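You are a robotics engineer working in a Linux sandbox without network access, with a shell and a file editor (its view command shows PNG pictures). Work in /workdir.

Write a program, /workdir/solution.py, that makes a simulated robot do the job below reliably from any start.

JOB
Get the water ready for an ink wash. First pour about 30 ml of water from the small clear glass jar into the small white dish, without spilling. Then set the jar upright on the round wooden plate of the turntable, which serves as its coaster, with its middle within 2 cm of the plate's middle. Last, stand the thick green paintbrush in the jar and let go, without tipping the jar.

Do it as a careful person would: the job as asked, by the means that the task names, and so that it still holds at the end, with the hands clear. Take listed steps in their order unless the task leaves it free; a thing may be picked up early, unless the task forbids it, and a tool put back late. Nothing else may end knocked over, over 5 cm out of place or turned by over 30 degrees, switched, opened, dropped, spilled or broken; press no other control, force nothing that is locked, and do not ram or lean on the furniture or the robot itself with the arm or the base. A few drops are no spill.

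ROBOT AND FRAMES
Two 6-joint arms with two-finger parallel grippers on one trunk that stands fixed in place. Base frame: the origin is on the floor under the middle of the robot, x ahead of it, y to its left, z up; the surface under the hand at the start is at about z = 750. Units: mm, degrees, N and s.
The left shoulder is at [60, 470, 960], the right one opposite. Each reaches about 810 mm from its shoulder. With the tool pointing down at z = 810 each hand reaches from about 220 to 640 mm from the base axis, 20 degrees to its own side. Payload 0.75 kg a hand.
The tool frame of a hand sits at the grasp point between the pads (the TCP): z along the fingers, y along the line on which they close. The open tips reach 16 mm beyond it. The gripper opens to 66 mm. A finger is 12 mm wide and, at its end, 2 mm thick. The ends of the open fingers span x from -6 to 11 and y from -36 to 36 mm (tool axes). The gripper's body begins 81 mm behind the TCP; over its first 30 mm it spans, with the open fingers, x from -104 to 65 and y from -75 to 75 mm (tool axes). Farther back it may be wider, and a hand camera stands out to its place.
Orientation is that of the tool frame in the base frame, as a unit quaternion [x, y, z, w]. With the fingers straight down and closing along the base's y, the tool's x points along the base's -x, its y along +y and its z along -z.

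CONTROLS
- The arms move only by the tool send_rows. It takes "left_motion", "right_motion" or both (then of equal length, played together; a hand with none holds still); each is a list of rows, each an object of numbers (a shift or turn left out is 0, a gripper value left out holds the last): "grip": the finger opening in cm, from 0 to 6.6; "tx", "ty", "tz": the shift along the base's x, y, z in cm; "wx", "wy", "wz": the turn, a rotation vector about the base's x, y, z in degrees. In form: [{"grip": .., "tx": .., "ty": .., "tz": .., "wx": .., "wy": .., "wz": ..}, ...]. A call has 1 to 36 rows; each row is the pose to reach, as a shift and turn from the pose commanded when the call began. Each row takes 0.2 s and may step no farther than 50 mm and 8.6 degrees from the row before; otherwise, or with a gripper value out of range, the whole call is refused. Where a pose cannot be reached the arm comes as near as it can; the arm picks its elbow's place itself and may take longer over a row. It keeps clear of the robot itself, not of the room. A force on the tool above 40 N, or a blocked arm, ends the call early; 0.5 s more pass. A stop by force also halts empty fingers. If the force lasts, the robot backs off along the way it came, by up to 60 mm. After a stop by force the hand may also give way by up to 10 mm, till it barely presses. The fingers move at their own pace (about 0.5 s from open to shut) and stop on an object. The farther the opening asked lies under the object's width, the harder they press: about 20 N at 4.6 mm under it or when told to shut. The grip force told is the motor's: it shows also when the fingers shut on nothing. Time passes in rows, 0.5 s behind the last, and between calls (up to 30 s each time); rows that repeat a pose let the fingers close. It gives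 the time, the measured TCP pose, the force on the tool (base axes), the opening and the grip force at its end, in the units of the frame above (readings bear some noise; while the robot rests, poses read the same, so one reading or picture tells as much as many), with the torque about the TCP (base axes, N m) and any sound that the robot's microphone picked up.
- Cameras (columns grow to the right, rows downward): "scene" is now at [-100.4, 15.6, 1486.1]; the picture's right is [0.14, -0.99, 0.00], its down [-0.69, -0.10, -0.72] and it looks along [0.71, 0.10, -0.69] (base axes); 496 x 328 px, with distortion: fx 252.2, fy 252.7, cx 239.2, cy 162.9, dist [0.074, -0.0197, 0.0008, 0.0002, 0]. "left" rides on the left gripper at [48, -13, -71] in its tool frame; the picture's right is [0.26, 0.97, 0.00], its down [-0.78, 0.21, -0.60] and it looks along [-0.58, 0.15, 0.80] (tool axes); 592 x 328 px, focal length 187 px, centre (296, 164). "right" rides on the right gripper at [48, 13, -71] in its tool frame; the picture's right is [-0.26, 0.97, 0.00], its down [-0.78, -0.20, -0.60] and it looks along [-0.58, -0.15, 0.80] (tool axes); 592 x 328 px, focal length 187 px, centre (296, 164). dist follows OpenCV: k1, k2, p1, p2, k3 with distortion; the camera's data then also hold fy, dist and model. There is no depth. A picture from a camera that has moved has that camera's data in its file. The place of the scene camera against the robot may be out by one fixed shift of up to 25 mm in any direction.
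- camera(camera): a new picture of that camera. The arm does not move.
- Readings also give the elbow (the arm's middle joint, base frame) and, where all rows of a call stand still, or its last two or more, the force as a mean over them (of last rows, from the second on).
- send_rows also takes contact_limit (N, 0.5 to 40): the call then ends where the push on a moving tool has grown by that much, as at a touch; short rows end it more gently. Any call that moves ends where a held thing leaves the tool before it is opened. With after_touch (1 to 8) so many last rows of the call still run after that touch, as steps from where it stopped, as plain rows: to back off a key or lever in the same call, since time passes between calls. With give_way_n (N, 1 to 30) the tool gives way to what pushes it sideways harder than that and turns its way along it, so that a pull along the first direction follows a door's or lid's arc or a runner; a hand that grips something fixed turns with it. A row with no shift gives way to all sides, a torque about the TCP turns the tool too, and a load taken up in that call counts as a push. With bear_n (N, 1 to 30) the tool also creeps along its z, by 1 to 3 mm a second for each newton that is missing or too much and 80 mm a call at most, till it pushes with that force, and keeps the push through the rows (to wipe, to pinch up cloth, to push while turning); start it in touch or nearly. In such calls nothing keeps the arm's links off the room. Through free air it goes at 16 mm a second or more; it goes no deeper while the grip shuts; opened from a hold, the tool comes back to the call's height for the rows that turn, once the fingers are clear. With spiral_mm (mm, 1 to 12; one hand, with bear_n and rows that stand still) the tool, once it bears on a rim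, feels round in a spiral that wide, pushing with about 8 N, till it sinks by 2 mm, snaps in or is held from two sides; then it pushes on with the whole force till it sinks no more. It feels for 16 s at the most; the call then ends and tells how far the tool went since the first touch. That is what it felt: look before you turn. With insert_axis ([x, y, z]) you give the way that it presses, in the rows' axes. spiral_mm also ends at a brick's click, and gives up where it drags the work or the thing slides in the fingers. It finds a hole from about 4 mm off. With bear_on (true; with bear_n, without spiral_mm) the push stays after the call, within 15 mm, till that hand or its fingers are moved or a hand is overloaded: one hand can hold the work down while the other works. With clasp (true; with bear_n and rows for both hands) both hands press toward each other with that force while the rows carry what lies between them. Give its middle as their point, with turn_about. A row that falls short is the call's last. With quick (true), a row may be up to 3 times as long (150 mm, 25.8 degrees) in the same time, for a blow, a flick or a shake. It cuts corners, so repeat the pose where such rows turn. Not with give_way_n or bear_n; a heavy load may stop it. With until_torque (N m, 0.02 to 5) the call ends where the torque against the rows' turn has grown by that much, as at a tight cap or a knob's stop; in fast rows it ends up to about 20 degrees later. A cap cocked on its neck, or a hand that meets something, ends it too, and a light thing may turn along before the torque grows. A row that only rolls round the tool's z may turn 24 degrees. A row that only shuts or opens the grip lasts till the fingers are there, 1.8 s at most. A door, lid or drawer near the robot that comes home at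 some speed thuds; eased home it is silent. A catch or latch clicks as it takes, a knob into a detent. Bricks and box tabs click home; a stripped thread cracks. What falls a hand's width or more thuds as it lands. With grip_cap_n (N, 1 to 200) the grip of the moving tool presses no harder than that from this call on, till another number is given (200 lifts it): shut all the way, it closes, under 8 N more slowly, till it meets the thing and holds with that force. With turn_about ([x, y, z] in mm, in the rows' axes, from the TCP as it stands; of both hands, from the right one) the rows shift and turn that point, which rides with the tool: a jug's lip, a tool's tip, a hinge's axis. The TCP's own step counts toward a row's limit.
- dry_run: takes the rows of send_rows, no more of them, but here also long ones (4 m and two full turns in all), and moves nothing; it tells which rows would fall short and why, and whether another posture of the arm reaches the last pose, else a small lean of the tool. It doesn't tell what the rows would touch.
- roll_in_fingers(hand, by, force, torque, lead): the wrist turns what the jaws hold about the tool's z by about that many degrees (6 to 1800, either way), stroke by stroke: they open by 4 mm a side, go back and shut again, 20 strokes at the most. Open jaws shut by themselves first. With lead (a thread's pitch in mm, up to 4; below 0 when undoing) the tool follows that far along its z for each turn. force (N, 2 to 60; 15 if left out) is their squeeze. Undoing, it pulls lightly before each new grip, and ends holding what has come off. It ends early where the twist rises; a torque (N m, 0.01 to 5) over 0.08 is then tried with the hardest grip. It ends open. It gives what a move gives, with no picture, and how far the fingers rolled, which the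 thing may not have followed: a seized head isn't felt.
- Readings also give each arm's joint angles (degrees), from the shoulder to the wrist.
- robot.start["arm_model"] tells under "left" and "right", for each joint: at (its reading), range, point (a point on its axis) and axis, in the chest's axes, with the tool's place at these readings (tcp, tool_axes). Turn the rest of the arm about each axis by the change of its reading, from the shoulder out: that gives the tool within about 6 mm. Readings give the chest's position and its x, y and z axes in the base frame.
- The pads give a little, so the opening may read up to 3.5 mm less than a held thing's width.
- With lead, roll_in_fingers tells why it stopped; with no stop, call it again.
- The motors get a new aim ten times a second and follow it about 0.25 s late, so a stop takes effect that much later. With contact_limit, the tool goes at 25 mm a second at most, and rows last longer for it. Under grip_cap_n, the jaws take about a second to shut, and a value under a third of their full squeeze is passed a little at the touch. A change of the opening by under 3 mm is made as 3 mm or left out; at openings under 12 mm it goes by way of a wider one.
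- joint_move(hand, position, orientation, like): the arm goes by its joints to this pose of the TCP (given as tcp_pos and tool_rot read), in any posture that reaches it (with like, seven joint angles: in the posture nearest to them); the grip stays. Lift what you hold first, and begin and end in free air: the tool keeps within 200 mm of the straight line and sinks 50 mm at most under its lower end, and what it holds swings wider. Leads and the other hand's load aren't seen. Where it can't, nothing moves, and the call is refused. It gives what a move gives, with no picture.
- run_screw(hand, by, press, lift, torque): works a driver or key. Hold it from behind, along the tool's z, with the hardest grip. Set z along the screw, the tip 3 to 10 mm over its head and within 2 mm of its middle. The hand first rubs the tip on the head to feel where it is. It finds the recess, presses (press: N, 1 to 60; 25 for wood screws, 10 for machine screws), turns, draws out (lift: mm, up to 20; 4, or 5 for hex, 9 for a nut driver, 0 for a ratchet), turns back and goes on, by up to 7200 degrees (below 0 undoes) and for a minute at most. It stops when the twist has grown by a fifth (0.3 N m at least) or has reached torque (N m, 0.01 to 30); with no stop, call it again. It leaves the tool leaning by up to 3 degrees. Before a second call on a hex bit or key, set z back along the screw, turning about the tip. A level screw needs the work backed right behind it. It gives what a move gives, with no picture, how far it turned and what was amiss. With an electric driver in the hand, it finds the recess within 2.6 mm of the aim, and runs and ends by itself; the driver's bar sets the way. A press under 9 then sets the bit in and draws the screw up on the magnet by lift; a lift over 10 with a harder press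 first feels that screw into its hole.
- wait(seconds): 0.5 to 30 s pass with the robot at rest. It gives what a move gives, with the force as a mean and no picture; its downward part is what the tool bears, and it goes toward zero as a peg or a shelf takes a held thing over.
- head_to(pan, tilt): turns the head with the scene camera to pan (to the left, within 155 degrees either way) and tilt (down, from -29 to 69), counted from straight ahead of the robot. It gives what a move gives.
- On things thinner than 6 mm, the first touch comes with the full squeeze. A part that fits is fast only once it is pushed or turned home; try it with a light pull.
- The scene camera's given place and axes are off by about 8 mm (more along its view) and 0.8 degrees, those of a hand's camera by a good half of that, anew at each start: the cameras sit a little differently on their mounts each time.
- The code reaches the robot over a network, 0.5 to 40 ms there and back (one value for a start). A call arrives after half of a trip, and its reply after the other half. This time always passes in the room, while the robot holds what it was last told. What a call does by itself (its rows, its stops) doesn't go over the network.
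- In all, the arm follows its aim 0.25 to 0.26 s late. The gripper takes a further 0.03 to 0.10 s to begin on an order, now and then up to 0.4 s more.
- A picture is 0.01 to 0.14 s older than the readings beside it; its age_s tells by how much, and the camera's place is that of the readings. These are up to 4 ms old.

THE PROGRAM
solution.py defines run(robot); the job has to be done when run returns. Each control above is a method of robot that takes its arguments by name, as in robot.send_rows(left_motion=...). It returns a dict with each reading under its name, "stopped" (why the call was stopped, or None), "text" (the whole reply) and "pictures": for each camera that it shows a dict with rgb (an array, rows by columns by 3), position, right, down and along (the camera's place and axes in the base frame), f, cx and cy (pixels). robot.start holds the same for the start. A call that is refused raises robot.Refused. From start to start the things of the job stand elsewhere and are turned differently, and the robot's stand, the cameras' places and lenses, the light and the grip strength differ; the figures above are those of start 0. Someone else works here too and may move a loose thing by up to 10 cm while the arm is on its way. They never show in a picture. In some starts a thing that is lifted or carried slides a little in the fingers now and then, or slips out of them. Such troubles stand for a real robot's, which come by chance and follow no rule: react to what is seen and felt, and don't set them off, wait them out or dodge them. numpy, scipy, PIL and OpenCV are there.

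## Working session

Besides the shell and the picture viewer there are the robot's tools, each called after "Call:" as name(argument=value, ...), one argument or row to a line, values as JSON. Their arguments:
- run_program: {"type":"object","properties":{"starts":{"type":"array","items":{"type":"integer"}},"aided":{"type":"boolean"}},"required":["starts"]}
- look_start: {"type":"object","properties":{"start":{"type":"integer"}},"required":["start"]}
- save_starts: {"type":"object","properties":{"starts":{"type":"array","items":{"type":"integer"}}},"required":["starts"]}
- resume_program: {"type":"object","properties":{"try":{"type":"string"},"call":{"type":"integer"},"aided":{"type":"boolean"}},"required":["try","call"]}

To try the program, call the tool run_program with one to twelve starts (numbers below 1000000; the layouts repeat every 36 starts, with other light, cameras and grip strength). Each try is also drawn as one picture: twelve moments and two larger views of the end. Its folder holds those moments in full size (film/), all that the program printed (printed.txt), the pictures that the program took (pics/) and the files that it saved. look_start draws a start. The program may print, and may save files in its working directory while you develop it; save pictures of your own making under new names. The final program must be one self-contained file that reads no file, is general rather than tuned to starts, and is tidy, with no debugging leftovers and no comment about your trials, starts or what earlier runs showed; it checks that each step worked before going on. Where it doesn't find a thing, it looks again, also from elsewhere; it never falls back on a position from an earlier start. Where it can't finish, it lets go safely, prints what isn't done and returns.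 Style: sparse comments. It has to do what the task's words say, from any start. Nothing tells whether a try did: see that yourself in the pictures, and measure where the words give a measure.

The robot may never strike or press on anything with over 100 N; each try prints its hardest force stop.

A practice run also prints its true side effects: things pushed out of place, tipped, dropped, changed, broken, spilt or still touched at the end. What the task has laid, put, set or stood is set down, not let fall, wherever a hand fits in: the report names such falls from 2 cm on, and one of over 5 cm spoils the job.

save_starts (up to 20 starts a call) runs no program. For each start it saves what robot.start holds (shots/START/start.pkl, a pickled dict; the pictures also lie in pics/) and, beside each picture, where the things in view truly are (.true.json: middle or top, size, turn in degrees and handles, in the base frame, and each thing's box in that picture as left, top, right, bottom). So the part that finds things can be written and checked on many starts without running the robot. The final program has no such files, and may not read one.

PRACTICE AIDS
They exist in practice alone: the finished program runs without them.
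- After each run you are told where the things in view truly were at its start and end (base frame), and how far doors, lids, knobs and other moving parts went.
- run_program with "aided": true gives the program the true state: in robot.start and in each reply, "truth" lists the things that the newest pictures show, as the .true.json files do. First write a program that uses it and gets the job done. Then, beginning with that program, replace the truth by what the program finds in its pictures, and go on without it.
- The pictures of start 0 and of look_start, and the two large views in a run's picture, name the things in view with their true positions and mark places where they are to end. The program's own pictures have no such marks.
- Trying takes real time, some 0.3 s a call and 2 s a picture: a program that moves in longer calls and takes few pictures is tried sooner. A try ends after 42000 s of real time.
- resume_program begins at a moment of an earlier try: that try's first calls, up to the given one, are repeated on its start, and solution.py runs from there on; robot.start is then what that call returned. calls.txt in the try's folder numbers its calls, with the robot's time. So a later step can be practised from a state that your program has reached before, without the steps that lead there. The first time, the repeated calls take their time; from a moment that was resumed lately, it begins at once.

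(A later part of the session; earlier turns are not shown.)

```bash
cd /workdir && cat p/e_job.py
```

```text
PLATE_TOP = TABLE + PLATE.height
# Points on the jar's outside, from the middle of its rim, with z along its axis.
JAR_SKIN = np.concatenate([circles(-depth * UP, UP, 31 if depth < 12 else 35, 24) for depth in np.linspace(0, 87, 30)])
MOUTH, ML_PER_MM = 28.3, 3.57
WANTED, ENOUGH = 30, 25
# A short, brisk dip keeps the water from running down the glass. It has to pass the level that is to remain.
DIP, OVERSHOOT = (0.3, 0.45, 0.6, 0.72, 0.83, 0.92, 1, 1, 0.4), 4.9
AHEAD, GAP = -15, 2
PINCH_LEAN, PINCH_FLARE, PINCH_DEPTH = 25, 15, 18
BRUSH_GRIP, BRUSH_SLANT = 125, 9
POURING, PLACING, STANDING = "pouring the water", "setting the jar on the plate", "standing the brush in the jar"


class Lost(Exception):
    """A thing is no longer where it was seen or held."""


def lattice(*ranges):
    """All sums of multiples of these vectors, each given with its greatest multiple."""
    counts = np.meshgrid(*(np.arange(-most, most + 1) for _, most in ranges))
    return sum(count.reshape(-1, 1) * step for count, (step, _) in zip(counts, ranges))


def square(step, most):
    return lattice(*((step * axis, most) for axis in np.eye(3)[:2]))


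def cube(step, most):
    return lattice(*((step * axis, most) for axis in np.eye(3)))


def apart(a, b):
    return norm(flat(a - b))


def solve(matrix, values):
    return np.linalg.lstsq(matrix, values, rcond=None)[0]


def brim_tilt(depth):
    """The tilt at which water that stands `depth` below the jar's rim comes to its lip."""
    return np.degrees(np.arctan2(depth, MOUTH))


# How the jar sits in a hand: the middle of its rim and its axis in tool axes, the fingers' opening, how well it showed.
Hold = namedtuple("Hold", "arm rim axis width seen")


class Job:
    def __init__(self, robot):
        readings = dict(robot.start)
        self.robot = robot
        self.left, self.right = Arm(robot, "left", readings), Arm(robot, "right", readings)
        self.done = set()
        self.places = {}
        self.dish_doubt = 0
        self.hold = None
        self.brush_rest = None
        self.brush_lifted = False
        self.first_depth = None
        self.tip_axis = None
        self.dips = 0

    # Looking

    def park(self, arm):
        p, spot = arm.pose()[0], vec(300, 400 * arm.side, 1060)
        if p[2] < 960:
            arm.move(vec(*p[:2], 970))
        arm.move(spot, leaning(arm.outward(spot), 15), 66)

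    def ground(self, point):
        return PLATE_TOP if PLATE in self.places and apart(point, self.places[PLATE]) < PLATE.radius else TABLE

    def see(self, view, kind, near=None, within=None, least=0.62):
        """The best sight of the thing, or None. A fainter one will do where the thing is expected."""
        def merit(sight):
            return sight.seen + 0.12 * (near is not None and apart(sight.centre, near) < 30)

        sights = kind.find(view, near, within)
        if kind is JAR:
            # The edges of the dish can pass for the jar's rim.
            dish = self.see(view, DISH, least=0.88)
            sights = [s for s in sights + kind.find(view, near, within, PLATE_TOP)
                      if not dish or norm(np.cross(unit(s.centre - view.eye), dish.centre - view.eye)) > 32]
        sight = max((s for s in sights if merit(s) > least), key=merit, default=None)
        say('see', kind.name, view.arm.name, sight and (sight.centre, swing(UP, sight.normal)[:2], round(sight.seen, 2))) #dbg
        return sight

    def note(self, arm, kind, sight):
        self.places[kind] = arm.level(sight, (self.ground(sight.centre) if kind is JAR else TABLE) + kind.height)
        return self.places[kind]

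    def search(self, arm, kind, distance=200):
        """Look where the thing was, then all over the work area, and confirm it from close by."""
        sweep = [vec(x, y * arm.side, 800) for x, y in
                 ((430, 230), (530, 90), (370, 60), (470, -80), (570, 280), (330, 330), (640, 120), (470, 420))]
        last = [self.places[kind]] if kind in self.places else []
        for (far, yaw), spot in product(((300, 0), (240, -30)), last + sweep):
            arm.move(*arm.viewpoint(spot, far, yaw=yaw * arm.side), 66)
            view = View(arm)
            for other in (JAR, DISH, PLATE):
                glimpse = other is not kind and other not in self.places and self.see(view, other)
                if glimpse:
                    self.places[other] = glimpse.centre
            sight = self.see(view, kind, self.places.get(kind))
            if sight:
                arm.move(*arm.viewpoint(sight.centre, distance))
                view = View(arm)
                sight = self.see(view, kind, sight.centre, 130, 0.7)
            if sight:
                self.note(arm, kind, sight)
                return view, sight
        raise Failed(f"the {kind.name} is not to be seen")

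    # Moving with care

    def go(self, arm, p, R, **options):
        """Move with a load. A stop is tried once more, unless the fingers are empty."""
        for _ in range(2):
            if arm.settle(p, R, **options) and arm.width() > 1.5:
                return
            if arm.width() < 1.5:
                break
        raise Lost

    def touch_down(self, arm, p, R, give):
        """Lower the tool to p and on, till the soft arm stays `give` mm behind its command."""
        self.go(arm, p + 11 * UP, R, within=2.5, step=6, spin=2)
        behind = 0
        while behind < give:
            aim = arm.pose()[0] - 4 * UP
            if aim[2] < p[2] - 25:
                raise Lost
            if not arm.move(aim, step=2):
                break
            behind = max(0, behind + arm.pose()[0][2] - aim[2] - 0.5)
        say('down', arm.pose()[0] - p, behind) #dbg

    def release(self, arm, opening=28):
        self.hold = self.brush_rest = None
        arm.move(grip=opening, hold=2)
        p, R = arm.pose()
        arm.move(p - 70 * R[:, 2], step=10)

    # The jar

    def facing(self, arm, spot):
        """Which way a hand points at the jar. The right one is turned, lest a slipping jar swing off the table."""
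        return turn(-30 * (arm is self.right) * UP) @ arm.outward(spot)

    def pinch_pose(self, arm, rim):
        """The jar is wider than the hand, so its wall is pinched, along the slope from neck to shoulder."""
        out = self.facing(arm, rim)
        wall, flare = rim - JAR.radius * arm.side * np.cross(UP, out), turn(-arm.side * PINCH_FLARE * out)
        for lean in range(PINCH_LEAN, 56, 3):
            R = flare @ leaning(out, lean)
            tips = wall + PINCH_DEPTH * flare @ (out * sin(lean) / cos(lean) / 2 - UP)
            p = tips - R @ vec(3.5, 0, 16)
            if arm.reaches(p, R) and arm.reaches(p - 100 * R[:, 2], R):
                return p, R
        raise Failed("the jar is out of reach")

    def approach_jar(self, arm):
        """Bring the fingers to just above the jar. Gives the water's depths below the rim, as gauged on the way."""
        rim, depths = self.places[JAR], []
        for back in (100, 70, 45):
            for _ in range(4):
                p, R = self.pinch_pose(arm, rim)
                arm.move(p - back * R[:, 2], R, 28, step=20)
                view = View(arm)
                sight = self.see(view, JAR, rim, 120)
                if not sight:
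                    break
                water = JAR.gauge(view, sight)
                say('water', water.depth, water.wet, swing(sight.normal, water.normal)) #dbg
                if water.wet > 0.5:
                    sight = water
                    depths.append(water.depth)
                before, rim = rim, self.note(arm, JAR, sight)
                if norm(rim - before) < back / 4:
                    break
            else:
                raise Lost
            if not sight and back < 100:
                raise Lost
        return depths

    def take_jar(self, arm):
        rim = self.places[JAR]
        for most in (16, 13, 8):
            p, R = self.pinch_pose(arm, rim)
            arm.move(p, R, step=8)
            sight = JAR.follow(View(arm), rim, UP, cube(1.1, 6), tilt=4)
            rim = sight.centre
            miss = self.pinch_pose(arm, rim)[0] - arm.pose()[0]
            say('in', sight.seen, miss, swing(UP, sight.normal), arm.lift[2], arm.offsets) #dbg
            if sight.seen < 0.45 or norm(miss) > most:
                raise Lost
            if abs(miss @ R[:, 1]) < 4 and norm(flat(miss)) < 5 and -2 < miss[2] < 4.5:
                break
        p, R = arm.pose()
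        self.hold = Hold(arm, (rim - p) @ R, UP @ R, 0, 1)
        arm.move(grip=0, hold=4)
        self.watch_jar()
        self.go(arm, arm.pose()[0] + 14 * UP, None, within=6, step=5)
        self.watch_jar()
        self.check_grip(-1)

    def rim(self):
        p, R = self.hold.arm.pose()
        return p + R @ self.hold.rim

    def tilt(self):
        return norm(swing(UP, self.hold.arm.pose()[1] @ self.hold.axis))

    def watch_jar(self):
        """Measure anew how the jar sits in the fingers."""
        arm = self.hold.arm
        if arm.width() < 1.5:
            raise Lost
        view, (p, R) = View(arm), arm.pose()
        rim, axis, inward = self.rim(), R @ self.hold.axis, R[:, 1]
        out = np.cross(inward, axis)
        sight = JAR.fit(view, rim, axis, axis, pinched=True)
        if sight.seen < 0.85 * self.hold.seen or abs(arm.width() - self.hold.width) > 0.25:
            turns = lattice((4 * inward, 4), (3.5 * out, 4)) + 7 * arm.side * self.facing(arm, rim)
            shifts = lattice((1.7 * axis, 8), (2.2 * out, 3), (1.5 * inward, 1)) - 8 * axis
            slid = JAR.follow(view, rim, axis, shifts, p, turns, tilt=8, pinched=True)
            sight = slid if slid.seen > sight.seen + 0.05 else sight
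        seen = sight.seen
        water = sight #dbg
        if sight.normal[2] > cos(36):
            water = JAR.gauge(view, sight, np.arange(33, 52, 0.5), lattice((2 * inward, 3), (2 * out, 3)), True)
            sight = water if water.wet > 0.45 else sight
        elif (sight.centre - rim) @ R[:, 2] < 3:
            # Without the water's edge the rim tells the axis poorly, so that is kept unless the jar has slid.
            sight = JAR.fit(view, sight.centre, axis, axis, tilt=0.02, pinched=True)
        say('held', seen, (sight.centre - p) @ R, 'axis', sight.normal @ R * 57.3, 'tilt', norm(swing(UP, sight.normal)), 'w', arm.width(), 'wet', water.wet, water.depth, 'true', [SPY.truth.get('water jar', {}).get(k) for k in ('centre', 'tilt')]) #dbg
        self.hold = self.hold._replace(width=arm.width())
        if seen < 0.2:
            raise Lost
        self.hold = Hold(arm, (sight.centre - p) @ R, sight.normal @ R, arm.width(), seen)
        return view

    def check_grip(self, most):
        """The jar has to be taken anew once its rim has slid to `most` mm beyond the TCP."""
        if abs(self.hold.arm.width() - self.hold.width) > 0.15:
            self.watch_jar()
        if self.hold.rim[2] > most:
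            say('slid too far') #dbg
            raise Lost

    def jar_pose(self, point, out, tilt=0.0, lip=False):
        """Tool pose that has the middle of the rim, or the lip, at this point; and the jar's skin then."""
        arm, rim, axis = self.hold[:3]
        jar = turn(-arm.side * tilt * out) @ axes(UP, out)
        R = jar @ axes(axis, np.cross(vec(0, 1, 0), axis)).T
        centre = point - lip * JAR.radius * arm.side * jar[:, 1]
        return centre - R @ rim, R, centre + JAR_SKIN @ jar.T

    def upright_pose(self, spot, height):
        return self.jar_pose(vec(*spot[:2], height), self.facing(self.hold.arm, spot))[:2]

    def rise_needed(self, skin, margin):
        """How far the jar has to go up to clear table, dish and plate."""
        ground = np.full(len(skin), TABLE)
        for kind in (DISH, PLATE):
            over = np.linalg.norm((skin - self.places[kind])[:, :2], axis=1) < kind.radius + margin
            ground[over] = np.maximum(ground[over], TABLE + kind.height + 1)
        return np.max(ground - skin[:, 2])

    def carry(self, goal, most):
        """Take the jar upright to above the goal, no higher than the things on the way ask."""
        start = self.rim()
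        height = 16 + max(self.rise_needed(flat(spot) + JAR_SKIN, 15) for spot in np.linspace(start, goal, 30))
        if apart(start, goal) > 30:
            height = max(height, TABLE + DISH.height + 10 + JAR.height)
        for spot in np.linspace(start, goal, int(apart(start, goal) / 120) + 2)[int(height < start[2] + 3):]:
            self.go(self.hold.arm, *self.upright_pose(spot, height), within=8, step=15, spin=3)
            self.check_grip(most)

    def set_down(self, goal):
        arm = self.hold.arm
        self.touch_down(arm, *self.upright_pose(goal, self.ground(goal) + JAR.height), 4.5)
        self.places[JAR] = self.rim()
        say('put', [SPY.truth.get('water jar', {}).get(k) for k in ('centre', 'tilt')]) #dbg
        self.release(arm)

    def put_aside(self, near, most):
        """Set the jar down next to `near`, well clear of the dish and of the plate's edge."""
        plate = self.places[PLATE]
        spots = [spot for spot in near + square(6, 40)
                 if apart(spot, self.places[DISH]) > 104 + self.dish_doubt and not 55 < apart(spot, plate) < 165
                 and abs(spot[0] - plate[0]) < 112 and 340 < apart(spot, self.hold.arm.shoulder) < 660]
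        goal = min(spots, key=lambda spot: apart(spot, near), default=near)
        self.carry(goal, most)
        self.set_down(goal)

    # Pouring

    def choose_tip_axis(self):
        """The jar tips about the arm's line to the dish, turned till the jar's bottom misses the plate."""
        dish = self.places[DISH]
        for yaw in range(0, 17, 2):
            self.tip_axis = turn(-yaw * UP) @ self.left.outward(dish)
            if apart(dish - 100 * np.cross(UP, self.tip_axis), self.places[PLATE]) > PLATE.radius + 45:
                break
        say('yaw', yaw) #dbg

    def pour_pose(self, tilt, ahead, gap, margin=1):
        """The jar's lip is `ahead` of the dish's middle, and the jar `gap` above what it would touch."""
        p, R, skin = self.jar_pose(self.places[DISH] + ahead * np.cross(UP, self.tip_axis), self.tip_axis, tilt, True)
        return p + UP * (self.rise_needed(skin, margin) + gap), R

    def tilting(self, first, last):
        tilts = np.linspace(first, last, int(abs(last - first) / 2.5) + 2)
        aheads, gaps = np.interp(tilts, (0, 28, 44), (-75, 0, AHEAD)), np.interp(tilts, (0, 28, 46), (30, 18, 8))
        return [self.pour_pose(tilt, ahead, gap, 12) for tilt, ahead, gap in zip(tilts, aheads, gaps)]

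    def watch_dish(self, reach):
        """Measure jar and dish in one picture. False if the dish does not show near its place."""
        arm, dish = self.left, self.places[DISH]
        sight = DISH.follow(self.watch_jar(), dish, UP, cube(2, reach // 2), tilt=0.02)
        say('dish', sight.seen, sight.centre - dish) #dbg
        if sight.seen > 0.4:
< truncated lines 329-337 >
...  raise Lost

    def dip(self, depth, amount):
        """Pour this amount from the jar, whose water stands `depth` below its rim."""
        arm, dish = self.left, self.places[DISH]
        brim, peak = brim_tilt(depth), brim_tilt(depth + amount / ML_PER_MM) + OVERSHOOT
        self.choose_tip_axis()
        self.carry(dish - 105 * np.cross(UP, self.tip_axis), 1)
        self.expect_dish()
        try:
            arm.follow(self.tilting(0, 28))
            self.expect_dish()
            arm.follow(self.tilting(28, brim - 10))
            self.watch_dish(6)
            self.go(arm, *self.pour_pose(brim - 6, AHEAD, GAP), step=4, spin=1.5)
            self.check_grip(1)
            say('ready', self.tilt(), SPY.truth.get('water jar', {}).get('tilt'), 'brim', brim, 'peak', peak, 'depth', depth, 'amount', amount) #dbg
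            self.dips += 1
            tilts = [brim - 2] + [brim + part * (peak - brim) for part in DIP] + [brim - 4]
            if arm.follow([self.pour_pose(tilt, AHEAD, GAP) for tilt in tilts] + self.tilting(brim - 10, 35)):
                self.watch_jar()
        finally:
            if arm.width() > 1.5:
                arm.follow(self.tilting(min(self.tilt(), brim - 10), 0))

    def gauge_dish(self):
        """How much water the dish holds, or None if no water's edge shows in it."""
        for distance in (200, 170, 230):
            water = DISH.gauge(*self.search(self.left, DISH, distance))
            self.dish_doubt = 0
            if not self.dips:
                return 0
            say('GAUGE', water.wet, water.depth, DISH.volume(water.depth)) #dbg
            if water.wet > 0.75 and 4 < water.depth < 21:
                return DISH.volume(water.depth)
        return None

    def meeting_place(self):
        """A place beside the plate that both hands reach, as far in from the table's edge as may be."""
        spots = [self.places[PLATE] + 168 * vec(-cos(angle), sin(angle), 0) for angle in range(89, 52, -2)]
        return next((spot for spot in spots
                     if apart(spot, self.right.shoulder) < 630 and apart(spot, self.places[DISH]) > 130), spots[-1])

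    def pour(self):
        arm = self.left
        self.park(self.right)
        if PLATE not in self.places or not self.dips:
            self.search(arm, PLATE, 300)
        while True:
            poured = self.gauge_dish()
            if poured is not None and poured >= ENOUGH:
                break
            if self.dips > 3:
                raise Failed("too little water has gone into the dish")
            self.search(arm, JAR)
            depths = self.approach_jar(arm)
            if not depths:
                raise Lost
            depth = np.median(depths)
            if not self.dips:
                self.first_depth = depth
            if poured is None:
                poured = (depth - self.first_depth) * ML_PER_MM
                if poured >= ENOUGH:
                    break
            self.take_jar(arm)
            self.dip(depth, WANTED - poured)
            self.put_aside(self.meeting_place(), 6)
        print(f"The dish holds about {poured:.0f} ml.")

    # The jar on the plate

    def jar_offset(self):
        """How far the jar stands from the plate's middle, as one picture shows them both."""
        arm = self.right
        for distance in (300, 340, 320):
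            arm.move(*arm.viewpoint(self.places[PLATE] + 30 * UP, distance), 66)
            view = View(arm)
            plate, jar = self.see(view, PLATE, self.places[PLATE], 120), self.see(view, JAR, self.places[PLATE], 120)
            if plate and jar:
                offset = flat(turn(swing(plate.normal, UP)) @ (jar.centre - plate.centre))
                self.note(arm, PLATE, plate)
                say('offset', offset, SPY.truth and vec(*SPY.truth['water jar']['centre']) - SPY.truth['turntable plate']['centre']) #dbg
                return offset
        raise Lost

    def pass_jar(self):
        """The left hand brings the jar to where the right one can take it."""
        self.park(self.right)
        self.search(self.left, JAR)
        self.approach_jar(self.left)
        self.take_jar(self.left)
        self.put_aside(self.meeting_place(), 6)
        self.park(self.left)

    def place_jar(self):
        arm = self.right
        self.park(self.left)
        self.search(arm, JAR)
        if apart(self.places[JAR], arm.shoulder) > 680:
            self.pass_jar()
            self.search(arm, JAR)
        self.search(arm, PLATE, 300)
        for _ in range(5):
            if self.ground(self.places[JAR]) > TABLE and norm(self.jar_offset()) < 13:
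                return
            self.approach_jar(arm)
            self.take_jar(arm)
            self.carry(self.places[PLATE], 6)
            plate = PLATE.follow(self.watch_jar(), self.places[PLATE], UP, square(2, 12), tilt=0.02)
            say('plate', plate.seen, plate.centre - self.places[PLATE], SPY.truth and self.rim() - plate.centre - vec(*SPY.truth['water jar']['centre']) + SPY.truth['turntable plate']['centre']) #dbg
            shows = plate.seen > 0.3 and abs(plate.centre[2] - PLATE_TOP) < 6
            self.set_down(plate.centre if shows else self.places[PLATE])
        raise Failed("the jar is off the plate's middle")

    # The brush

    def see_brush(self, near, within):
        brush = lying_brush(View(self.right), flat(near) + (self.ground(near) + 7) * UP, within)
        say('brush', brush and (brush.tip + 95 * brush.along, brush.along * 57.3), SPY.truth.get('ink brush', {}).get('centre')) #dbg
        return brush

    def search_brush(self):
        arm, plate = self.right, self.places[PLATE]
        for x, y in ((0, -150), (-100, -150), (80, -180), (0, -270), (-110, -270), (-150, 0), (-60, 160), (110, -20)):
            spot = vec(plate[0] + x, plate[1] + y, TABLE)
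            arm.move(*arm.viewpoint(spot, 330), 66)
            brush = self.see_brush(spot, 280)
            if brush:
                return brush
        raise Failed("the brush is not to be seen")

    def approach_brush(self):
        arm, brush = self.right, self.search_brush()
        for height in (140, 85):
            for _ in range(3):
                before = brush.tip + BRUSH_GRIP * brush.along
                arm.move(before + height * UP - (30 + 0.3 * height) * brush.along, axes(-UP, -brush.along), 44)
                seen = self.see_brush(before, 200)
                brush = seen or brush
                if norm(brush.tip + BRUSH_GRIP * brush.along - before) < 20:
                    break
        return brush

    def pinch_brush(self, brush, place):
        """Shut the fingers on the lying brush, `place` mm from its tip."""
        arm, grip, across = self.right, brush.tip + place * brush.along, np.cross(UP, brush.along)
        # The hand leans away from the plate, with the fingertips down at the table.
        R = axes(sin(6) * across * np.sign(across @ (self.places[PLATE] - grip)) - cos(6) * UP, -brush.along)
        p = flat(grip) + (self.ground(grip) + 1.5) * UP - R @ vec(3.5, 0, 16.5)
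        arm.move(vec(*p[:2], arm.pose()[0][2]), R, 27)
        for _ in range(3):
            arm.settle(p - 24 * R[:, 2], R, step=15)
            seen = brush_near(View(arm), brush, across)
            if not seen:
                raise Lost
            miss = (seen.tip + seen.along * ((grip - seen.tip) @ seen.along) - grip) @ across
            say('aside', miss, seen.along * 57.3, arm.pose()[0] + 24 * R[:, 2] - p) #dbg
            if abs(miss) > 15:
                raise Lost
            grip, p = grip + miss * across, p + miss * across
            if abs(miss) < 3:
                break
        self.touch_down(arm, p, R, 3)
        self.brush_rest = p, R
        if not arm.move(grip=0, hold=4):
            arm.move(grip=0, hold=4)

    def take_brush(self):
        def room(place):
            return apart(brush.tip + place * brush.along, plate) - PLATE.radius

        arm, plate, brush = self.right, self.places[PLATE], self.approach_brush()
        if -15 < room(BRUSH_GRIP) < 28:
            # With no room for a finger beside the plate, the brush is first drawn away by one end.
            self.pinch_brush(brush, max((42, 172), key=room))
            p, R = self.brush_rest
            self.brush_rest = p + 45 * unit(flat(brush.tip + BRUSH_GRIP * brush.along - plate)), R
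            self.lay_brush_back()
            self.release(arm)
            brush = self.approach_brush()
        self.pinch_brush(brush, BRUSH_GRIP)
        self.go(arm, arm.pose()[0] + 30 * UP, None, within=8, step=8)
        say('width', arm.width()) #dbg
        if not 4 < arm.width() < 14:
            raise Lost

    def brush_pose(self, tip, out):
        """Tool pose that holds the brush nearly upright, its top leaning toward `out`, with its tip there."""
        R = axes(out * cos(BRUSH_SLANT) - UP * sin(BRUSH_SLANT), -UP)
        return tip - R @ vec(3.5 + BRUSH_GRIP, 0, 10), R

    def lay_brush_back(self):
        arm, (p, R) = self.right, self.brush_rest
        if arm.pose()[0][2] > p[2] + 60:
            self.go(arm, vec(*arm.pose()[0][:2], self.places[JAR][2] + BRUSH_GRIP + 45), None, within=10, step=16)
            self.go(arm, vec(*p[:2], arm.pose()[0][2]), None, within=10, step=16)
            self.go(arm, p + 130 * UP, R, within=10, step=16, spin=5)
        self.touch_down(arm, p, R, 3)

    def watch_mouth(self):
        """The left hand's pictures of the jar's mouth from several sides, each with the middle of the mouth."""
        eye, jar = self.left, self.places[JAR]
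        for yaw, distance, lean in ((15, 240, 40), (-30, 240, 40), (-5, 215, 35), (-40, 220, 40), (25, 220, 35)):
            eye.move(*eye.viewpoint(jar + 30 * UP, distance, lean, yaw), 66)
            view = View(eye)
            sight = self.see(view, JAR, jar, 120)
            if sight and apart(sight.centre, jar) < 50 and abs(sight.centre[2] - PLATE_TOP - JAR.height) < 16:
                yield view, sight.centre

    def hanging_brush(self, along):
        """The held brush, with its tip counted from the middle of the mouth, from two lines of sight."""
        normals, offsets, heights = [], [], []
        for view, mouth in self.watch_mouth():
            brush = brush_near(view, Brush(mouth + 25 * along, along), unit(np.cross(along, mouth - view.eye)))
            if not brush:
                continue
            ferrule = brush.tip + FERRULE_END * brush.along
            sight_line = unit(ferrule - view.eye)
            normals.append(unit(np.cross(sight_line, brush.along)))
            heights.append(np.cross(sight_line, normals[-1]))
            offsets.append((normals[-1] @ (ferrule - mouth), heights[-1] @ (ferrule - mouth)))
            say('  line', brush.tip - mouth, swing(along, brush.along)) #dbg
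            if norm(np.cross(normals[0], normals[-1])) > sin(20):
                ferrule = solve(np.r_[normals, 0.3 * np.array(heights)], np.ravel(offsets * vec(1, 0.3), "F"))
                along = unit(solve(np.r_[normals, 0.1 * np.eye(3)], np.r_[np.zeros(len(normals)), along]))
                return Brush(ferrule - FERRULE_END * along, along)
        self.done.discard(PLACING)
        raise Lost

    def brush_in_jar(self):
        stands = any(brush_stands(view, mouth) for view, mouth in self.watch_mouth())
        say('end', stands, [SPY.truth.get('ink brush', {}).get(k) for k in ('centre', 'tilt', 'foot_top_z')]) #dbg
        self.park(self.left)
        return stands

    def place_brush(self):
        if self.brush_lifted and self.brush_in_jar():
            return
        arm, jar = self.right, self.places[JAR]
        # Turned aside from the forearm's line, where the wrist would lock.
        out = turn(35 * UP) @ arm.outward(jar)
        along = UP * cos(BRUSH_SLANT) + out * sin(BRUSH_SLANT)
        self.take_brush()
        self.brush_lifted = True
        p, R = arm.pose()
        if R[:, 0] @ out > 0:
            # Taken the other way round, it is first turned back above the jar's height.
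            self.go(arm, vec(*p[:2], jar[2] + 40), None, within=10, step=16)
            self.go(arm, arm.pose()[0], leaning(arm.outward(p), 0), within=10)
        self.go(arm, *self.brush_pose(vec(*arm.pose()[0][:2], jar[2] + 35), out), within=10, step=16, spin=5)
        self.go(arm, *self.brush_pose(jar + 35 * along, out), within=4, step=16, spin=4)
        for _ in range(4):
            brush = self.hanging_brush(along)
            miss = 15 * brush.along - brush.tip
            say('hang', brush.tip, brush.along * 57.3, 'miss', miss, [SPY.truth.get('ink brush', {}).get(k) for k in ('centre', 'tilt', 'foot_top_z')], SPY.truth.get('water jar', {}).get('centre'), jar) #dbg
            if brush.along[2] < cos(25):
                raise Lost
            above = arm.pose()[0] + miss
            self.go(arm, above, None, within=3, step=8)
            if norm(miss) < 14:
                break
        else:
            raise Lost
        self.go(arm, above - (15 + JAR.height - 5) * brush.along, None, within=8, step=8)
        View(self.left); say('low', [SPY.truth.get('ink brush', {}).get(k) for k in ('centre', 'tilt', 'foot_top_z')]) #dbg
        self.release(arm, 40)
        self.park(arm)
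        if not self.brush_in_jar():
            raise Lost

    # When something has slipped or was moved

    def free_hands(self):
        """Set down what is still held, and take both hands up."""
        if self.hold:
            if self.hold.arm.width() > 1.5:
                self.put_aside(self.rim(), np.inf)
            else:
                self.places[JAR] = self.rim()
                self.release(self.hold.arm)
        if self.brush_rest:
            self.park(self.left)
            if self.right.width() > 1.5:
                self.lay_brush_back()
            self.release(self.right)
        for arm in (self.left, self.right):
            p = arm.pose()[0]
            if p[2] < 930:
                arm.move(vec(*p[:2], 940), step=15)

    def attempt(self, work, tries):
        for _ in range(tries):
            try:
                self.free_hands()
                return work()
            except (Lost, self.robot.Refused):
                say('RECOVER', _tb.format_exc().split('\n')[-4:-2], [f.name for f in _tb.extract_tb(__import__('sys').exc_info()[2])]); print('recover', SPY.n, [f.name for f in _tb.extract_tb(__import__('sys').exc_info()[2])][2:]) #dbg
                continue
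        raise Failed("things kept slipping or moving")

    def work(self):
        for name, step in ((POURING, self.pour), (PLACING, self.place_jar), (STANDING, self.place_brush)):
            if name not in self.done:
                step()
                self.done.add(name)
        if norm(self.jar_offset()) > 20:
            self.done.discard(PLACING)
            raise Failed("the jar has been pushed off the plate's middle")
        self.park(self.right)

    def withdraw(self):
        self.park(self.right)
        self.park(self.left)
```

```bash
cd /workdir && cat p/a_arm.py p/x_run.py; sed -n 322,342p p/e_job.py
```

```text
"""Pour water from the jar into the dish, set the jar on the turntable, stand the brush in it.

Lengths are in mm, angles in degrees, volumes in ml.
"""
from collections import namedtuple
from itertools import product

import cv2
import numpy as np
from scipy.optimize import least_squares
from scipy.spatial.transform import Rotation

UP = np.array([0.0, 0.0, 1.0])
TABLE = 750.0


class Failed(Exception):
    pass


def vec(*values):
    return np.array(values, float)


def norm(v):
    return float(np.linalg.norm(v))


def unit(v):
    return np.asarray(v, float) / norm(v)


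def flat(v):
    return vec(v[0], v[1], 0)


def sin(angle):
    return np.sin(np.radians(angle))


def cos(angle):
    return np.cos(np.radians(angle))


def turn(rotvec):
    return Rotation.from_rotvec(np.radians(rotvec)).as_matrix()


def rotvec(matrix):
    return np.degrees(Rotation.from_matrix(matrix).as_rotvec())


def swing(a, b):
    """Rotation vector of the shortest turn from direction a to direction b."""
    axis = np.cross(a, b)
    return axis / (norm(axis) + 1e-12) * np.degrees(np.arctan2(norm(axis), a @ b))


def axes(z, x):
    z = unit(z)
    x = unit(x - z * (x @ z))
    return np.stack([x, np.cross(z, x), z], 1)


def leaning(out, lean):
    """Tool axes for fingers that point down and, by `lean`, toward `out`."""
    return axes(out * sin(lean) - UP * cos(lean), -out)


class Arm:
    JOINTS = [0, 1, 3, 4, 5, 6]
    # How far friction holds each joint behind its command.
    LAG = vec(0.15, 1.25, 0.6, 0.25, 0.25, 0.25)

    def __init__(self, robot, name, readings):
        self.robot, self.name, self.readings = robot, name, readings
        self.side = 1 if name == "left" else -1
        model, chest = robot.start["arm_model"][name], vec(*robot.start["chest position"])
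        self.zero, self.limits, points, spins = (
            np.array(model[key], float)[self.JOINTS] for key in ("at", "range", "point", "axis"))
        self.points = points + chest
        self.spins = spins / np.linalg.norm(spins, axis=1)[:, None]
        self.tool = model["tcp"] + chest, turn(rotvec(np.transpose(model["tool_axes"])))
        self.shoulder = chest + vec(60, 470 * self.side, 0)
        self.heading = np.zeros(6)
        self.mounts = []
        # What the camera has shown of the readings' errors: in each joint, and in height besides.
        self.offsets, self.doubt, self.lift = np.zeros(6), np.diag(vec(0, 1, 1, 3, 2, 2) ** 2), np.zeros(3)

    def read(self, key):
        return np.array(self.readings[f"{self.name}_{key}"], float)

    def joints(self):
        return self.read("joint angles")[self.JOINTS] + self.offsets

    def pose(self):
        (p0, R0, _, _), (p, R, _, _) = self.forward(self.joints() - self.offsets), self.forward(self.joints())
        tool = Rotation.from_quat(self.read("tool_rot")).as_matrix()
        return self.read("tcp_pos") + p - p0 + self.lift, R @ R0.T @ tool

    def level(self, sight, top):
        """Learn from this sight of a level circle at height `top`. Gives its centre."""
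        before, (_, _, points, spins) = self.pose(), self.forward(self.joints())
        effect = np.c_[spins[:, :2], np.radians(np.cross(spins, sight.centre - points)[:, 2])].T
        miss = np.r_[swing(sight.normal, UP)[:2], top - (sight.centre - self.lift)[2]]
        gain = self.doubt @ effect.T @ np.linalg.inv(effect @ self.doubt @ effect.T + np.diag(vec(0.7, 0.7, 4) ** 2))
        self.offsets = self.offsets + gain @ miss
        self.doubt = self.doubt - gain @ effect @ self.doubt + np.diag(vec(0, 0.05, 0.05, 0.1, 0.1, 0.1) ** 2)
        p, R = self.pose()
        return self.level_height(p + R @ before[1].T @ (sight.centre - before[0]), top)

    def level_height(self, centre, top):
        self.lift = self.lift + UP * (top - centre[2])
        return vec(*centre[:2], top)

    def width(self):
        return float(self.read("gripper_width"))

    def forward(self, joints):
        R, t, points, spins = np.eye(3), np.zeros(3), [], []
        for point, spin, step in zip(self.points, self.spins, turn(self.spins * (joints - self.zero)[:, None])):
            points.append(R @ point + t)
            spins.append(R @ spin)
            R, t = R @ step, t + R @ (point - step @ point)
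        return R @ self.tool[0] + t, R @ self.tool[1], np.array(points), np.array(spins)

    def inverse(self, p, R, joints=None):
        joints, p = self.joints() if joints is None else joints, p - self.lift
        for _ in range(80):
            at, S, points, spins = self.forward(joints)
            miss = np.r_[p - at, 200 * np.radians(rotvec(R @ S.T))]
            if norm(miss) < 0.05:
                break
            J = np.r_[np.cross(spins, at - points).T, 200 * spins.T]
            step = np.degrees(J.T @ np.linalg.solve(J @ J.T + 25 * np.eye(6), miss))
            joints = np.clip(joints + step * min(1, 15 / np.abs(step).max()), *self.limits.T)
        return joints

    def reaches(self, p, R):
        return norm(p - 200 * R[:, 2] - self.shoulder) < 568

    def follow(self, poses, grip=None):
        """Play the poses, one a row, with each joint led by its lag. True if nothing stopped it."""
        joints = rest = self.inverse(*self.pose())
        p0, R0 = self.forward(joints - self.offsets + self.heading * self.LAG)[:2]
        rows = [np.zeros(6)]
        for p, R in poses:
            joints = self.inverse(p, R, joints)
            moves = np.abs(joints - rest) > 0.08
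            self.heading = np.where(moves, np.sign(joints - rest), self.heading)
            rest = np.where(moves, joints, rest)
            p, R = self.forward(joints - self.offsets + self.heading * self.LAG)[:2]
            row = np.r_[p - p0, rotvec(R @ R0.T)]
            size = max(norm(row[:3] - rows[-1][:3]) / 48, norm(rotvec(turn(row[3:]) @ turn(-rows[-1][3:]))) / 8.3)
            rows += list(np.linspace(rows[-1], row, int(size) + 2)[1:])
        motion = [dict(zip(("tx", "ty", "tz", "wx", "wy", "wz"), map(float, row / vec(10, 10, 10, 1, 1, 1))))
                  for row in rows[1:]]
        if grip is not None:
            motion[0]["grip"] = grip / 10
        reply = self.robot.send_rows(**{f"{self.name}_motion": motion})
        self.readings.update(reply)
        if reply["stopped"]:
            self.heading = np.zeros(6)
        return not reply["stopped"]

    def move(self, p=None, R=None, grip=None, step=35, spin=6, hold=0):
        """Go along a straight line, by `step` mm and `spin` degrees a row, and stay for `hold` rows."""
        p0, R0 = self.pose()
        p, R = p0 if p is None else p, R0 if R is None else R
        twist = rotvec(R @ R0.T)
        count = int(max(norm(p - p0) / step, norm(twist) / spin)) + 1
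        parts = np.r_[np.arange(1, count + 1) / count, np.ones(hold)]
        poses = [(p0 + part * (p - p0), turn(part * twist) @ R0) for part in parts]
        return all(self.follow(poses[i:i + 24], grip) for i in range(0, len(poses), 24))

    def settle(self, p, R, within=2.0, **options):
        """Move, and make up for what the soft joints have missed."""
        for _ in range(3):
            if not self.move(p, R, **options):
                return False
            if norm(self.pose()[0] - p) < within:
                break
        return True

    def outward(self, point):
        return unit(flat(point - self.shoulder))

    def viewpoint(self, point, distance, lean=15, yaw=0):
        """A pose that shows the point in the part of the picture which the fingers leave free."""
        for lean in range(lean, 76, 5):
            R = turn(yaw * UP) @ leaning(self.outward(point), lean)
            p = point - R @ (vec(48, -13 * self.side, -71) + distance * unit([-0.22, 0.05 * self.side, 1]))
            if self.reaches(p, R):
                break
        return p, R

    def picture(self):
        return self.robot.camera(camera=self.name)["pictures"][self.name]["rgb"]



def run(robot):
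    job = Job(robot)
    try:
        job.attempt(job.work, 24)
    except Failed as trouble:
        print(f"Stopped: {trouble}.")
        try:
            job.attempt(job.withdraw, 3)
        except Failed:
            print("A hand could not set its load down.")
    for name in (POURING, PLACING, STANDING):
        if name not in job.done:
            print(f"Not done: {name}.")

    def watch_dish(self, reach):
        """Measure jar and dish in one picture. False if the dish does not show near its place."""
        arm, dish = self.left, self.places[DISH]
        sight = DISH.follow(self.watch_jar(), dish, UP, cube(2, reach // 2), tilt=0.02)
        say('dish', sight.seen, sight.centre - dish) #dbg
        if sight.seen > 0.4:
            self.places[DISH] = arm.level_height(sight.centre, TABLE + DISH.height)
        SPY.truth and say('  tilt', self.tilt(), SPY.truth['water jar']['tilt'], 'jar-dish error', self.rim() - 43 * arm.pose()[1] @ self.hold.axis - self.places[DISH] + 12.5 * UP - (vec(*SPY.truth['water jar']['centre']) - SPY.truth['mixing dish']['centre'])) #dbg
        self.check_grip(1)
        return sight.seen > 0.4

    def expect_dish(self):
        if not self.watch_dish(20):
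            self.dish_doubt = 80
            raise Lost

    def dip(self, depth, amount):
        """Pour this amount from the jar, whose water stands `depth` below its rim."""
        arm, dish = self.left, self.places[DISH]
        brim, peak = brim_tilt(depth), brim_tilt(depth + amount / ML_PER_MM) + OVERSHOOT
```

```bash
cd /workdir && cat p/b_view.py p/c_ring.py p/d_brush.py
```

```text
FOCUS, CENTRE = 187.3, vec(295.5, 163.5)
# A finger's two tip corners, a point on each of its long edges and its bulging root,
# in tool axes, with y counted from its inner face.
FINGER = np.array([[8.3, 0.6, 16.8], [-1.3, 0, 15.2], [17.5, 21.7, -30], [-21, 5.4, -40],
                   [25, 32, -46], [14, 32, -52], [20, 24, -69], [34, 9, -60], [-23, 11, -107]])


def sample(image, pixels):
    places = pixels.reshape(-1, 2).astype(np.float32)
    padded = np.resize(places, (len(places) // 1024 + 1, 1024, 2))
    values = cv2.remap(image, padded, None, cv2.INTER_LINEAR, borderMode=cv2.BORDER_REPLICATE)
    return values.reshape(-1, *image.shape[2:])[:len(places)].reshape(pixels.shape[:-1] + image.shape[2:])


def peaks(scores, steps):
    """Place and height of the best score in each row."""
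    best = np.clip(scores.argmax(-1), 1, len(steps) - 2)
    a, b, c = (np.take_along_axis(scores, best[..., None] + i, -1)[..., 0] for i in (-1, 0, 1))
    return steps[best] + np.clip((a - c) / 2 / np.minimum(a - 2 * b + c, -1e-9), -1, 1) * (steps[1] - steps[0]), b


def fingers(width):
    finger = FINGER + vec(0, width / 2, 0)
    return finger, finger * vec(1, -1, 1)


class View:
    """A hand camera's picture. Its places are those that the arm's readings give them from this pose."""

    def __init__(self, arm):
        self.arm = arm
        self.rgb = arm.picture().astype(np.float32)
        self.grey = np.log(self.rgb.mean(2) + 15)
        self.blue = np.log(self.rgb[..., 2] + 15)
        self.red = np.log(self.rgb[..., 0] + 15)
        self.tint = self.blue - self.red
        self.tcp, self.tool = arm.pose()
        if arm.width() > 27 and len(arm.mounts) < 7:
            arm.mounts.append(self.find_mount())
        self.place(np.median(arm.mounts, 0))

    def place(self, mount):
        side = self.arm.side
        camera = axes(vec(-0.5765, 0.1535 * side, 0.8025), vec(0.2565 * side, 0.9665, 0))
        self.eye = self.tcp + self.tool @ (vec(48, -13 * side, -71) + mount[:3])
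        self.axes = self.tool @ turn(mount[3:]) @ camera
        self.free = np.ones(self.grey.shape, np.float32)
        for finger in fingers(self.arm.width()):
            outline = np.int32(self.pixels(self.tcp + finger @ self.tool.T).round())
            for part in (outline[:4], outline[2:]):
                cv2.fillConvexPoly(self.free, cv2.convexHull(part), 0)
        self.free = cv2.erode(self.free, np.ones((7, 7)), borderValue=0)

    def pixels(self, points):
        local = (points - self.eye) @ self.axes
        return FOCUS * local[..., :2] / np.maximum(local[..., 2:], 1) + CENTRE

    def shows(self, points):
        """Which points are in the picture and not behind a finger."""
        pixels, local = self.pixels(points), (points - self.tcp) @ self.tool
        in_front = (local[..., 0] > 12) & (np.linalg.norm(local, axis=-1) < 70)
        return in_front & (np.abs(pixels - CENTRE) < CENTRE).all(-1) | (sample(self.free, pixels) > 0.5)

    def across(self, points, along, outward):
        """Pixels of points on a line, and the line's normals there."""
        pixels = self.pixels(points)
        normals = (self.pixels(points + 0.1 * along) - pixels)[..., ::-1] * vec(1, -1)
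        normals *= np.sign(np.sum(normals * (self.pixels(points + 0.1 * outward) - pixels), -1, keepdims=True))
        return pixels, normals / (np.linalg.norm(normals, axis=-1, keepdims=True) + 1e-12)

    def find_mount(self):
        """How the camera sits on the hand, from the outline of the open fingers."""
        edges = [(f[i] + part * (f[j] - f[i]), f[j] - f[i], f[i] + f[j] - 2 * f[:4].mean(0))
                 for f in fingers(self.arm.width())
                 for i, j, parts in ((0, 1, (0.25, 0.75, 5)), (0, 2, (0.063, 0.47, 14)), (1, 3, (0.06, 0.6, 14)))
                 for part in np.linspace(*parts)]
        points, along, outward = np.transpose(edges, (1, 0, 2)) @ self.tool.T
        points = points + self.tcp
        self.place(np.zeros(6))
        normals = self.across(points, along, outward)[1]
        centre = self.eye

        def drawn(mount):
            moved = (points - centre - self.tool @ mount[:3]) @ self.tool @ turn(mount[3:]) @ self.tool.T
            return self.pixels(centre + moved)

        shifts = np.mgrid[-16:17, -12:13, -15:16:3].reshape(3, -1).T
        pixels = self.pixels(points - (shifts @ self.tool.T)[:, None])
        contrast = sample(self.grey, pixels + 2 * normals) - sample(self.grey, pixels - 2 * normals)
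        mount = np.r_[shifts[np.clip(contrast, -0.5, 0.5).mean(1).argmax()], 0, 0, 0].astype(float)
        for reach in (4, 2.5):
            steps = np.arange(-reach, reach + 0.1, 0.5)
            pixels = drawn(mount)[:, None] + steps[:, None] * normals[:, None]
            outside, inside = (sample(self.rgb.mean(2), pixels + way * normals[:, None]) for way in (1, -1))
            offsets, strength = peaks(outside - inside, steps)
            found = drawn(mount) + offsets[:, None] * normals
            mount = least_squares(lambda m: np.r_[np.sum((drawn(m) - found) * normals, 1)[strength > 8], 1.5 * m[3:]],
                                  mount, loss="soft_l1", f_scale=0.4).x
        return mount


def circles(centres, normals, radius, count):
    """Points round the circles, counterclockwise about their normals."""
    u = np.cross(normals, vec(0.6, 0.8, 0))
    u /= np.linalg.norm(u, axis=-1, keepdims=True)
    angles = np.arange(count)[:, None] * 360 / count
    spokes = cos(angles) * u[..., None, :] + sin(angles) * np.cross(normals, u)[..., None, :]
    return centres[..., None, :] + np.asarray(radius)[..., None, None] * spokes


def outline(view, points):
    """Pixels of closed curves seen from above, their outward normals and which of them show."""
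    pixels = view.pixels(points)
    normals = (np.roll(pixels, -1, -2) - np.roll(pixels, 1, -2))[..., ::-1] * vec(-1, 1)
    return pixels, normals / (np.linalg.norm(normals, axis=-1, keepdims=True) + 1e-9), view.shows(points)


def scores(view, cue, points):
    pixels, normals, shown = outline(view, points)
    total = np.sum(np.clip(cue(view, pixels, normals), -0.3, 1) * shown, -1)
    return total / np.maximum(shown.sum(-1), 0.6 * points.shape[-2])


def trace(view, cue, points, reach):
    """Find a curve near these points. Gives its misses for other points, and how many could show."""
    pixels, normals, shown = outline(view, points)
    steps = np.arange(-reach, reach + 0.1, 0.5)
    offsets, strength = peaks(cue(view, pixels[:, None] + steps[:, None] * normals[:, None], normals[:, None]), steps)
    found, good = pixels + offsets[:, None] * normals, shown & (strength > 0.5)
    return lambda others: np.sum((view.pixels(others) - found) * normals, 1)[good], max(shown.sum(), 0.6 * len(points))


def softened(misses):
    return np.sign(misses) * np.sqrt(np.log1p((misses / 0.7) ** 2))


def dark_line(view, pixels, normals):
    beside = np.minimum(sample(view.grey, pixels + 3 * normals), sample(view.grey, pixels - 3 * normals))
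    return (beside - sample(view.grey, pixels)) / 0.12


def white_inside(view, pixels, normals):
    inside, outside, beyond = (sample(view.blue, pixels + step * normals) for step in (-1.5, 1.5, 6))
    white = sample(view.tint, pixels - 3 * normals) > -0.25
    return np.minimum(inside - outside, 2 * (inside - beyond)) * white / 0.35


def light_inside(view, pixels, normals):
    return (sample(view.grey, pixels - 2 * normals) - sample(view.grey, pixels + 2 * normals)) / 0.1


def water_inside(view, pixels, normals):
    """Water is darker in red, or bluer, than what lies round it."""
    total = 0
    for image in (-view.red, view.tint):
        inner, inside, outside = (sample(image, pixels + step * normals) for step in (-5, -1.25, 1.25))
        total = total + np.maximum(np.minimum(inside - outside, 2 * (inner - outside)), 0)
    return total / 0.11


Sight = namedtuple("Sight", "centre normal seen depth wet")


class Round:
    """A kind of thing that is known by the circle at its top, and by the edge of the water in it."""

    def __init__(self, name, radius, height, cue, water_cue=None, bore=None):
        self.name, self.radius, self.height, self.cue = name, radius, height, cue
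        self.water_cue, self.bore = water_cue, bore

    def water(self, centre, normal, depth, count, level):
        """The water's edge: square to the thing's axis, or else `level`."""
        middle = centre - np.multiply.outer(depth, normal)
        points = circles(middle, normal, np.interp(depth, *self.bore), count)
        return points - level * (points - middle[..., None, :])[..., 2:] * normal / normal[2]

    def volume(self, depth):
        depths = np.linspace(depth, self.bore[0][-1], 50)
        return np.pi * np.mean(np.interp(depths, *self.bore) ** 2) * (depths[-1] - depth) / 1000

    def fit(self, view, centre, normal, expected=UP, tilt=3.0, depth=None, pinched=False):
        """Fit the rim, and with a `depth` the water too. A pinched thing has its wall at the outer pad."""
        cues = [self.cue] if depth is None else [self.cue, self.water_cue]

        def curves(x):
            normal = turn(x[3:6]) @ expected
            rim = circles(x[:3], normal, self.radius, 96)
            return [rim] + [self.water(x[:3], normal, d, 96, pinched) for d in x[6:]]

        def misses(x):
            return [miss(points) for (miss, _), points in zip(traces, curves(x))]

        def priors(x):
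            inward = view.tool[:, 1] * view.arm.side
            off_pad = ((curves(x)[0] - view.tcp) @ inward).min() + view.arm.width() / 2 + 0.4 if pinched else 0
            return np.r_[x[3:6] / tilt, (x[:3] - centre) / 30, 1.5 * off_pad]

        x = np.r_[centre, swing(expected, normal), [] if depth is None else depth]
        for reach in (5, 3, 2) if depth is None else (3, 2):
            traces = [trace(view, cue, points, reach) for cue, points in zip(cues, curves(x))]
            x = least_squares(lambda x: np.r_[softened(np.concatenate(misses(x))), priors(x)], x, max_nfev=15).x
        seen = [np.sum(np.abs(miss) < 1) / count for miss, (_, count) in zip(misses(x), traces)]
        return Sight(x[:3], turn(x[3:6]) @ expected, seen[0], *((x[6], seen[1]) if len(cues) > 1 else (None, 0)))

    def follow(self, view, centre, normal, shifts, pivot=np.zeros(3), turns=np.zeros((1, 3)), **options):
        """The best sight near this one, among these shifts and these turns about the pivot."""
        guesses = []
        for R in turn(turns):
            centres = pivot + R @ (centre - pivot) + shifts
            merit = scores(view, self.cue, circles(centres, R @ normal, self.radius, int(self.radius)))
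            guesses.append((merit.max(), centres[merit.argmax()], R @ normal))
        guesses.sort(key=lambda guess: -guess[0])
        return max((self.fit(view, c, n, normal, **options) for _, c, n in guesses[:3]), key=lambda s: s.seen)

    def gauge(self, view, sight, depths=None, turns=np.zeros((1, 3)), pinched=False):
        """The sight with the water's depth below the rim, and the axis, among these turns, that suits the water."""
        depths, guesses = np.arange(self.bore[0][0], self.bore[0][-1], 0.5) if depths is None else depths, []
        for normal in turn(turns) @ sight.normal:
            merit = scores(view, self.water_cue, self.water(sight.centre, normal, depths, 64, pinched))
            guesses.append((merit.max(), normal, depths[merit.argmax()]))
        guesses.sort(key=lambda guess: -guess[0])
        return max((self.fit(view, sight.centre, n, sight.normal, depth=d, pinched=pinched) for _, n, d in guesses[:3]),
                   key=lambda s: s.seen + s.wet)

    def find(self, view, near=None, within=None, floor=TABLE):
        """The likeliest sights of the thing standing upright on `floor`, anywhere in reach unless `within` is given."""
        top = floor + self.height
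        near, within = (vec(*near[:2], top), within) if within else (vec(480, 50, top), 400)
        grid = np.arange(-within, within, 1 + max(view.eye[2] - top, 60) / 130 * (self.radius / 30) ** 0.5)
        places = near + np.stack(np.meshgrid(grid, grid, [0]), -1).reshape(-1, 3)
        u, v = view.pixels(places).T
        reach = min(420 + self.radius, (view.eye[2] - top) / sin(25))
        places = places[(u > 0) & (u < 592) & (v > -10) & (v < 260) & (places[:, 0] < 790)
                        & (np.linalg.norm(places - view.eye, axis=1) < reach)]
        if not len(places):
            return []
        layers = [view.eye + (places - view.eye) * scale for scale in (0.88, 0.92, 0.96, 1, 1.04, 1.08, 1.13)]
        merit = np.concatenate([scores(view, self.cue, circles(layer, UP, self.radius, 32)) for layer in layers])
        centres, sights = np.concatenate(layers), []
        for _ in range(4):
            best = centres[merit.argmax()]
            merit[np.linalg.norm(view.pixels(centres) - view.pixels(best), axis=1) < 4] = -1
            sights.append(self.fit(view, best, UP))
        return [s for s in sights if s.normal[2] > cos(9) and abs(s.centre[2] - top) < 40]


JAR = Round("jar", 30, 87, dark_line, water_inside, ([14, 72], [33.7, 33.7]))
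DISH = Round("dish", 44.5, 27, white_inside, water_inside, ([6, 15, 18.5, 21.3], [38.6, 33.6, 30, 24]))
PLATE = Round("plate", 108, 44, light_inside)


# The brush, measured from the tip of its bristles.
FERRULE_END = 53
Brush = namedtuple("Brush", "tip along")


def is_green(view, points):
    red, green, blue = np.moveaxis(view.rgb + 8, 2, 0)
    return sample(np.minimum(green / red - 1.12, green / blue - 1.05) * view.free, view.pixels(points)) > 0


def green_bars(view, origin, u, v):
    """The slim green patches, laid on a plane through `origin`: their middle, direction and spread along it."""
    plane = origin + u[:, None] + v
    count, labels = cv2.connectedComponents(np.uint8(is_green(view, plane)))
    for label in range(1, count):
        spot = plane[labels == label]
        if len(spot) > 150:
            middle = spot.mean(0)
            along, across = np.linalg.svd(spot - middle, full_matrices=False)[2][:2]
            if np.std(spot @ across) < 7:
                yield middle, along, (spot - middle) @ along


def stands_out(view, line, across):
    """How much a slim thing along these points differs from the ground on both sides."""
    strip = line + vec(-11, 11, -3, -1.5, 0, 1.5, 3)[:, None, None] * across
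    beside, on = np.split(sample(view.blue, view.pixels(strip)), [2])
    contrast = np.maximum(on.max(0) - beside.max(0), beside.min(0) - on.min(0))
    return np.mean(np.clip(contrast, 0, 0.4) * view.shows(strip).all(0))


def lying_brush(view, near, within):
    """The brush that lies on the level plane through `near`, or None. Its ferrule goes on where the green ends."""
    steps, beyond = np.arange(-within, within, 1.0)[:, None], np.arange(4, 46.0)[:, None]
    for middle, along, spread in green_bars(view, near, steps * vec(1, 0, 0), steps * vec(0, 1, 0)):
        ends = [middle + end * along for end in np.percentile(spread, (0.3, 99.7))]
        if 105 < norm(ends[1] - ends[0]) < 165 and view.shows(ends + np.outer((-4, 4), along)).all():
            first, last = (stands_out(view, end + way * beyond * along, np.cross(UP, along))
                           for end, way in zip(ends, (-1, 1)))
            if abs(first - last) > 0.12:
                end, along = (ends[0], along) if first > last else (ends[1], -along)
                return Brush(end - FERRULE_END * along, along)
    return None


def brush_near(view, expected, sideways):
    """The brush near where it is expected, taken to be off only lengthwise and `sideways`, or None."""
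    found = []
    steps = np.outer(np.arange(-70, 71), sideways), np.outer(np.arange(-110, 111), expected.along)
    for middle, along, spread in green_bars(view, expected.tip + 105 * expected.along, *steps):
        way = np.sign(along @ expected.along)
        first, last = np.percentile(way * spread, (0.5, 99.5))
        if last - first > 30 and way * along @ expected.along > cos(35):
            found.append(Brush(middle + (first - FERRULE_END) * way * along, way * along))
    return min(found, key=lambda brush: brush.tip @ expected.along, default=None)


def brush_stands(view, rim):
    """Whether a green handle rises out of the jar's mouth, leaning on its rim."""
    spokes, steps = circles(np.zeros(3), UP, 1, 90), np.arange(10, 80, 4)[:, None, None]
    handles = (rim + 22 * spokes + steps * (cos(lean) * UP + sin(lean) * spokes) for lean in range(10, 40, 3))
    return any(is_green(view, handle).mean(0).max() > 0.7 for handle in handles)
```

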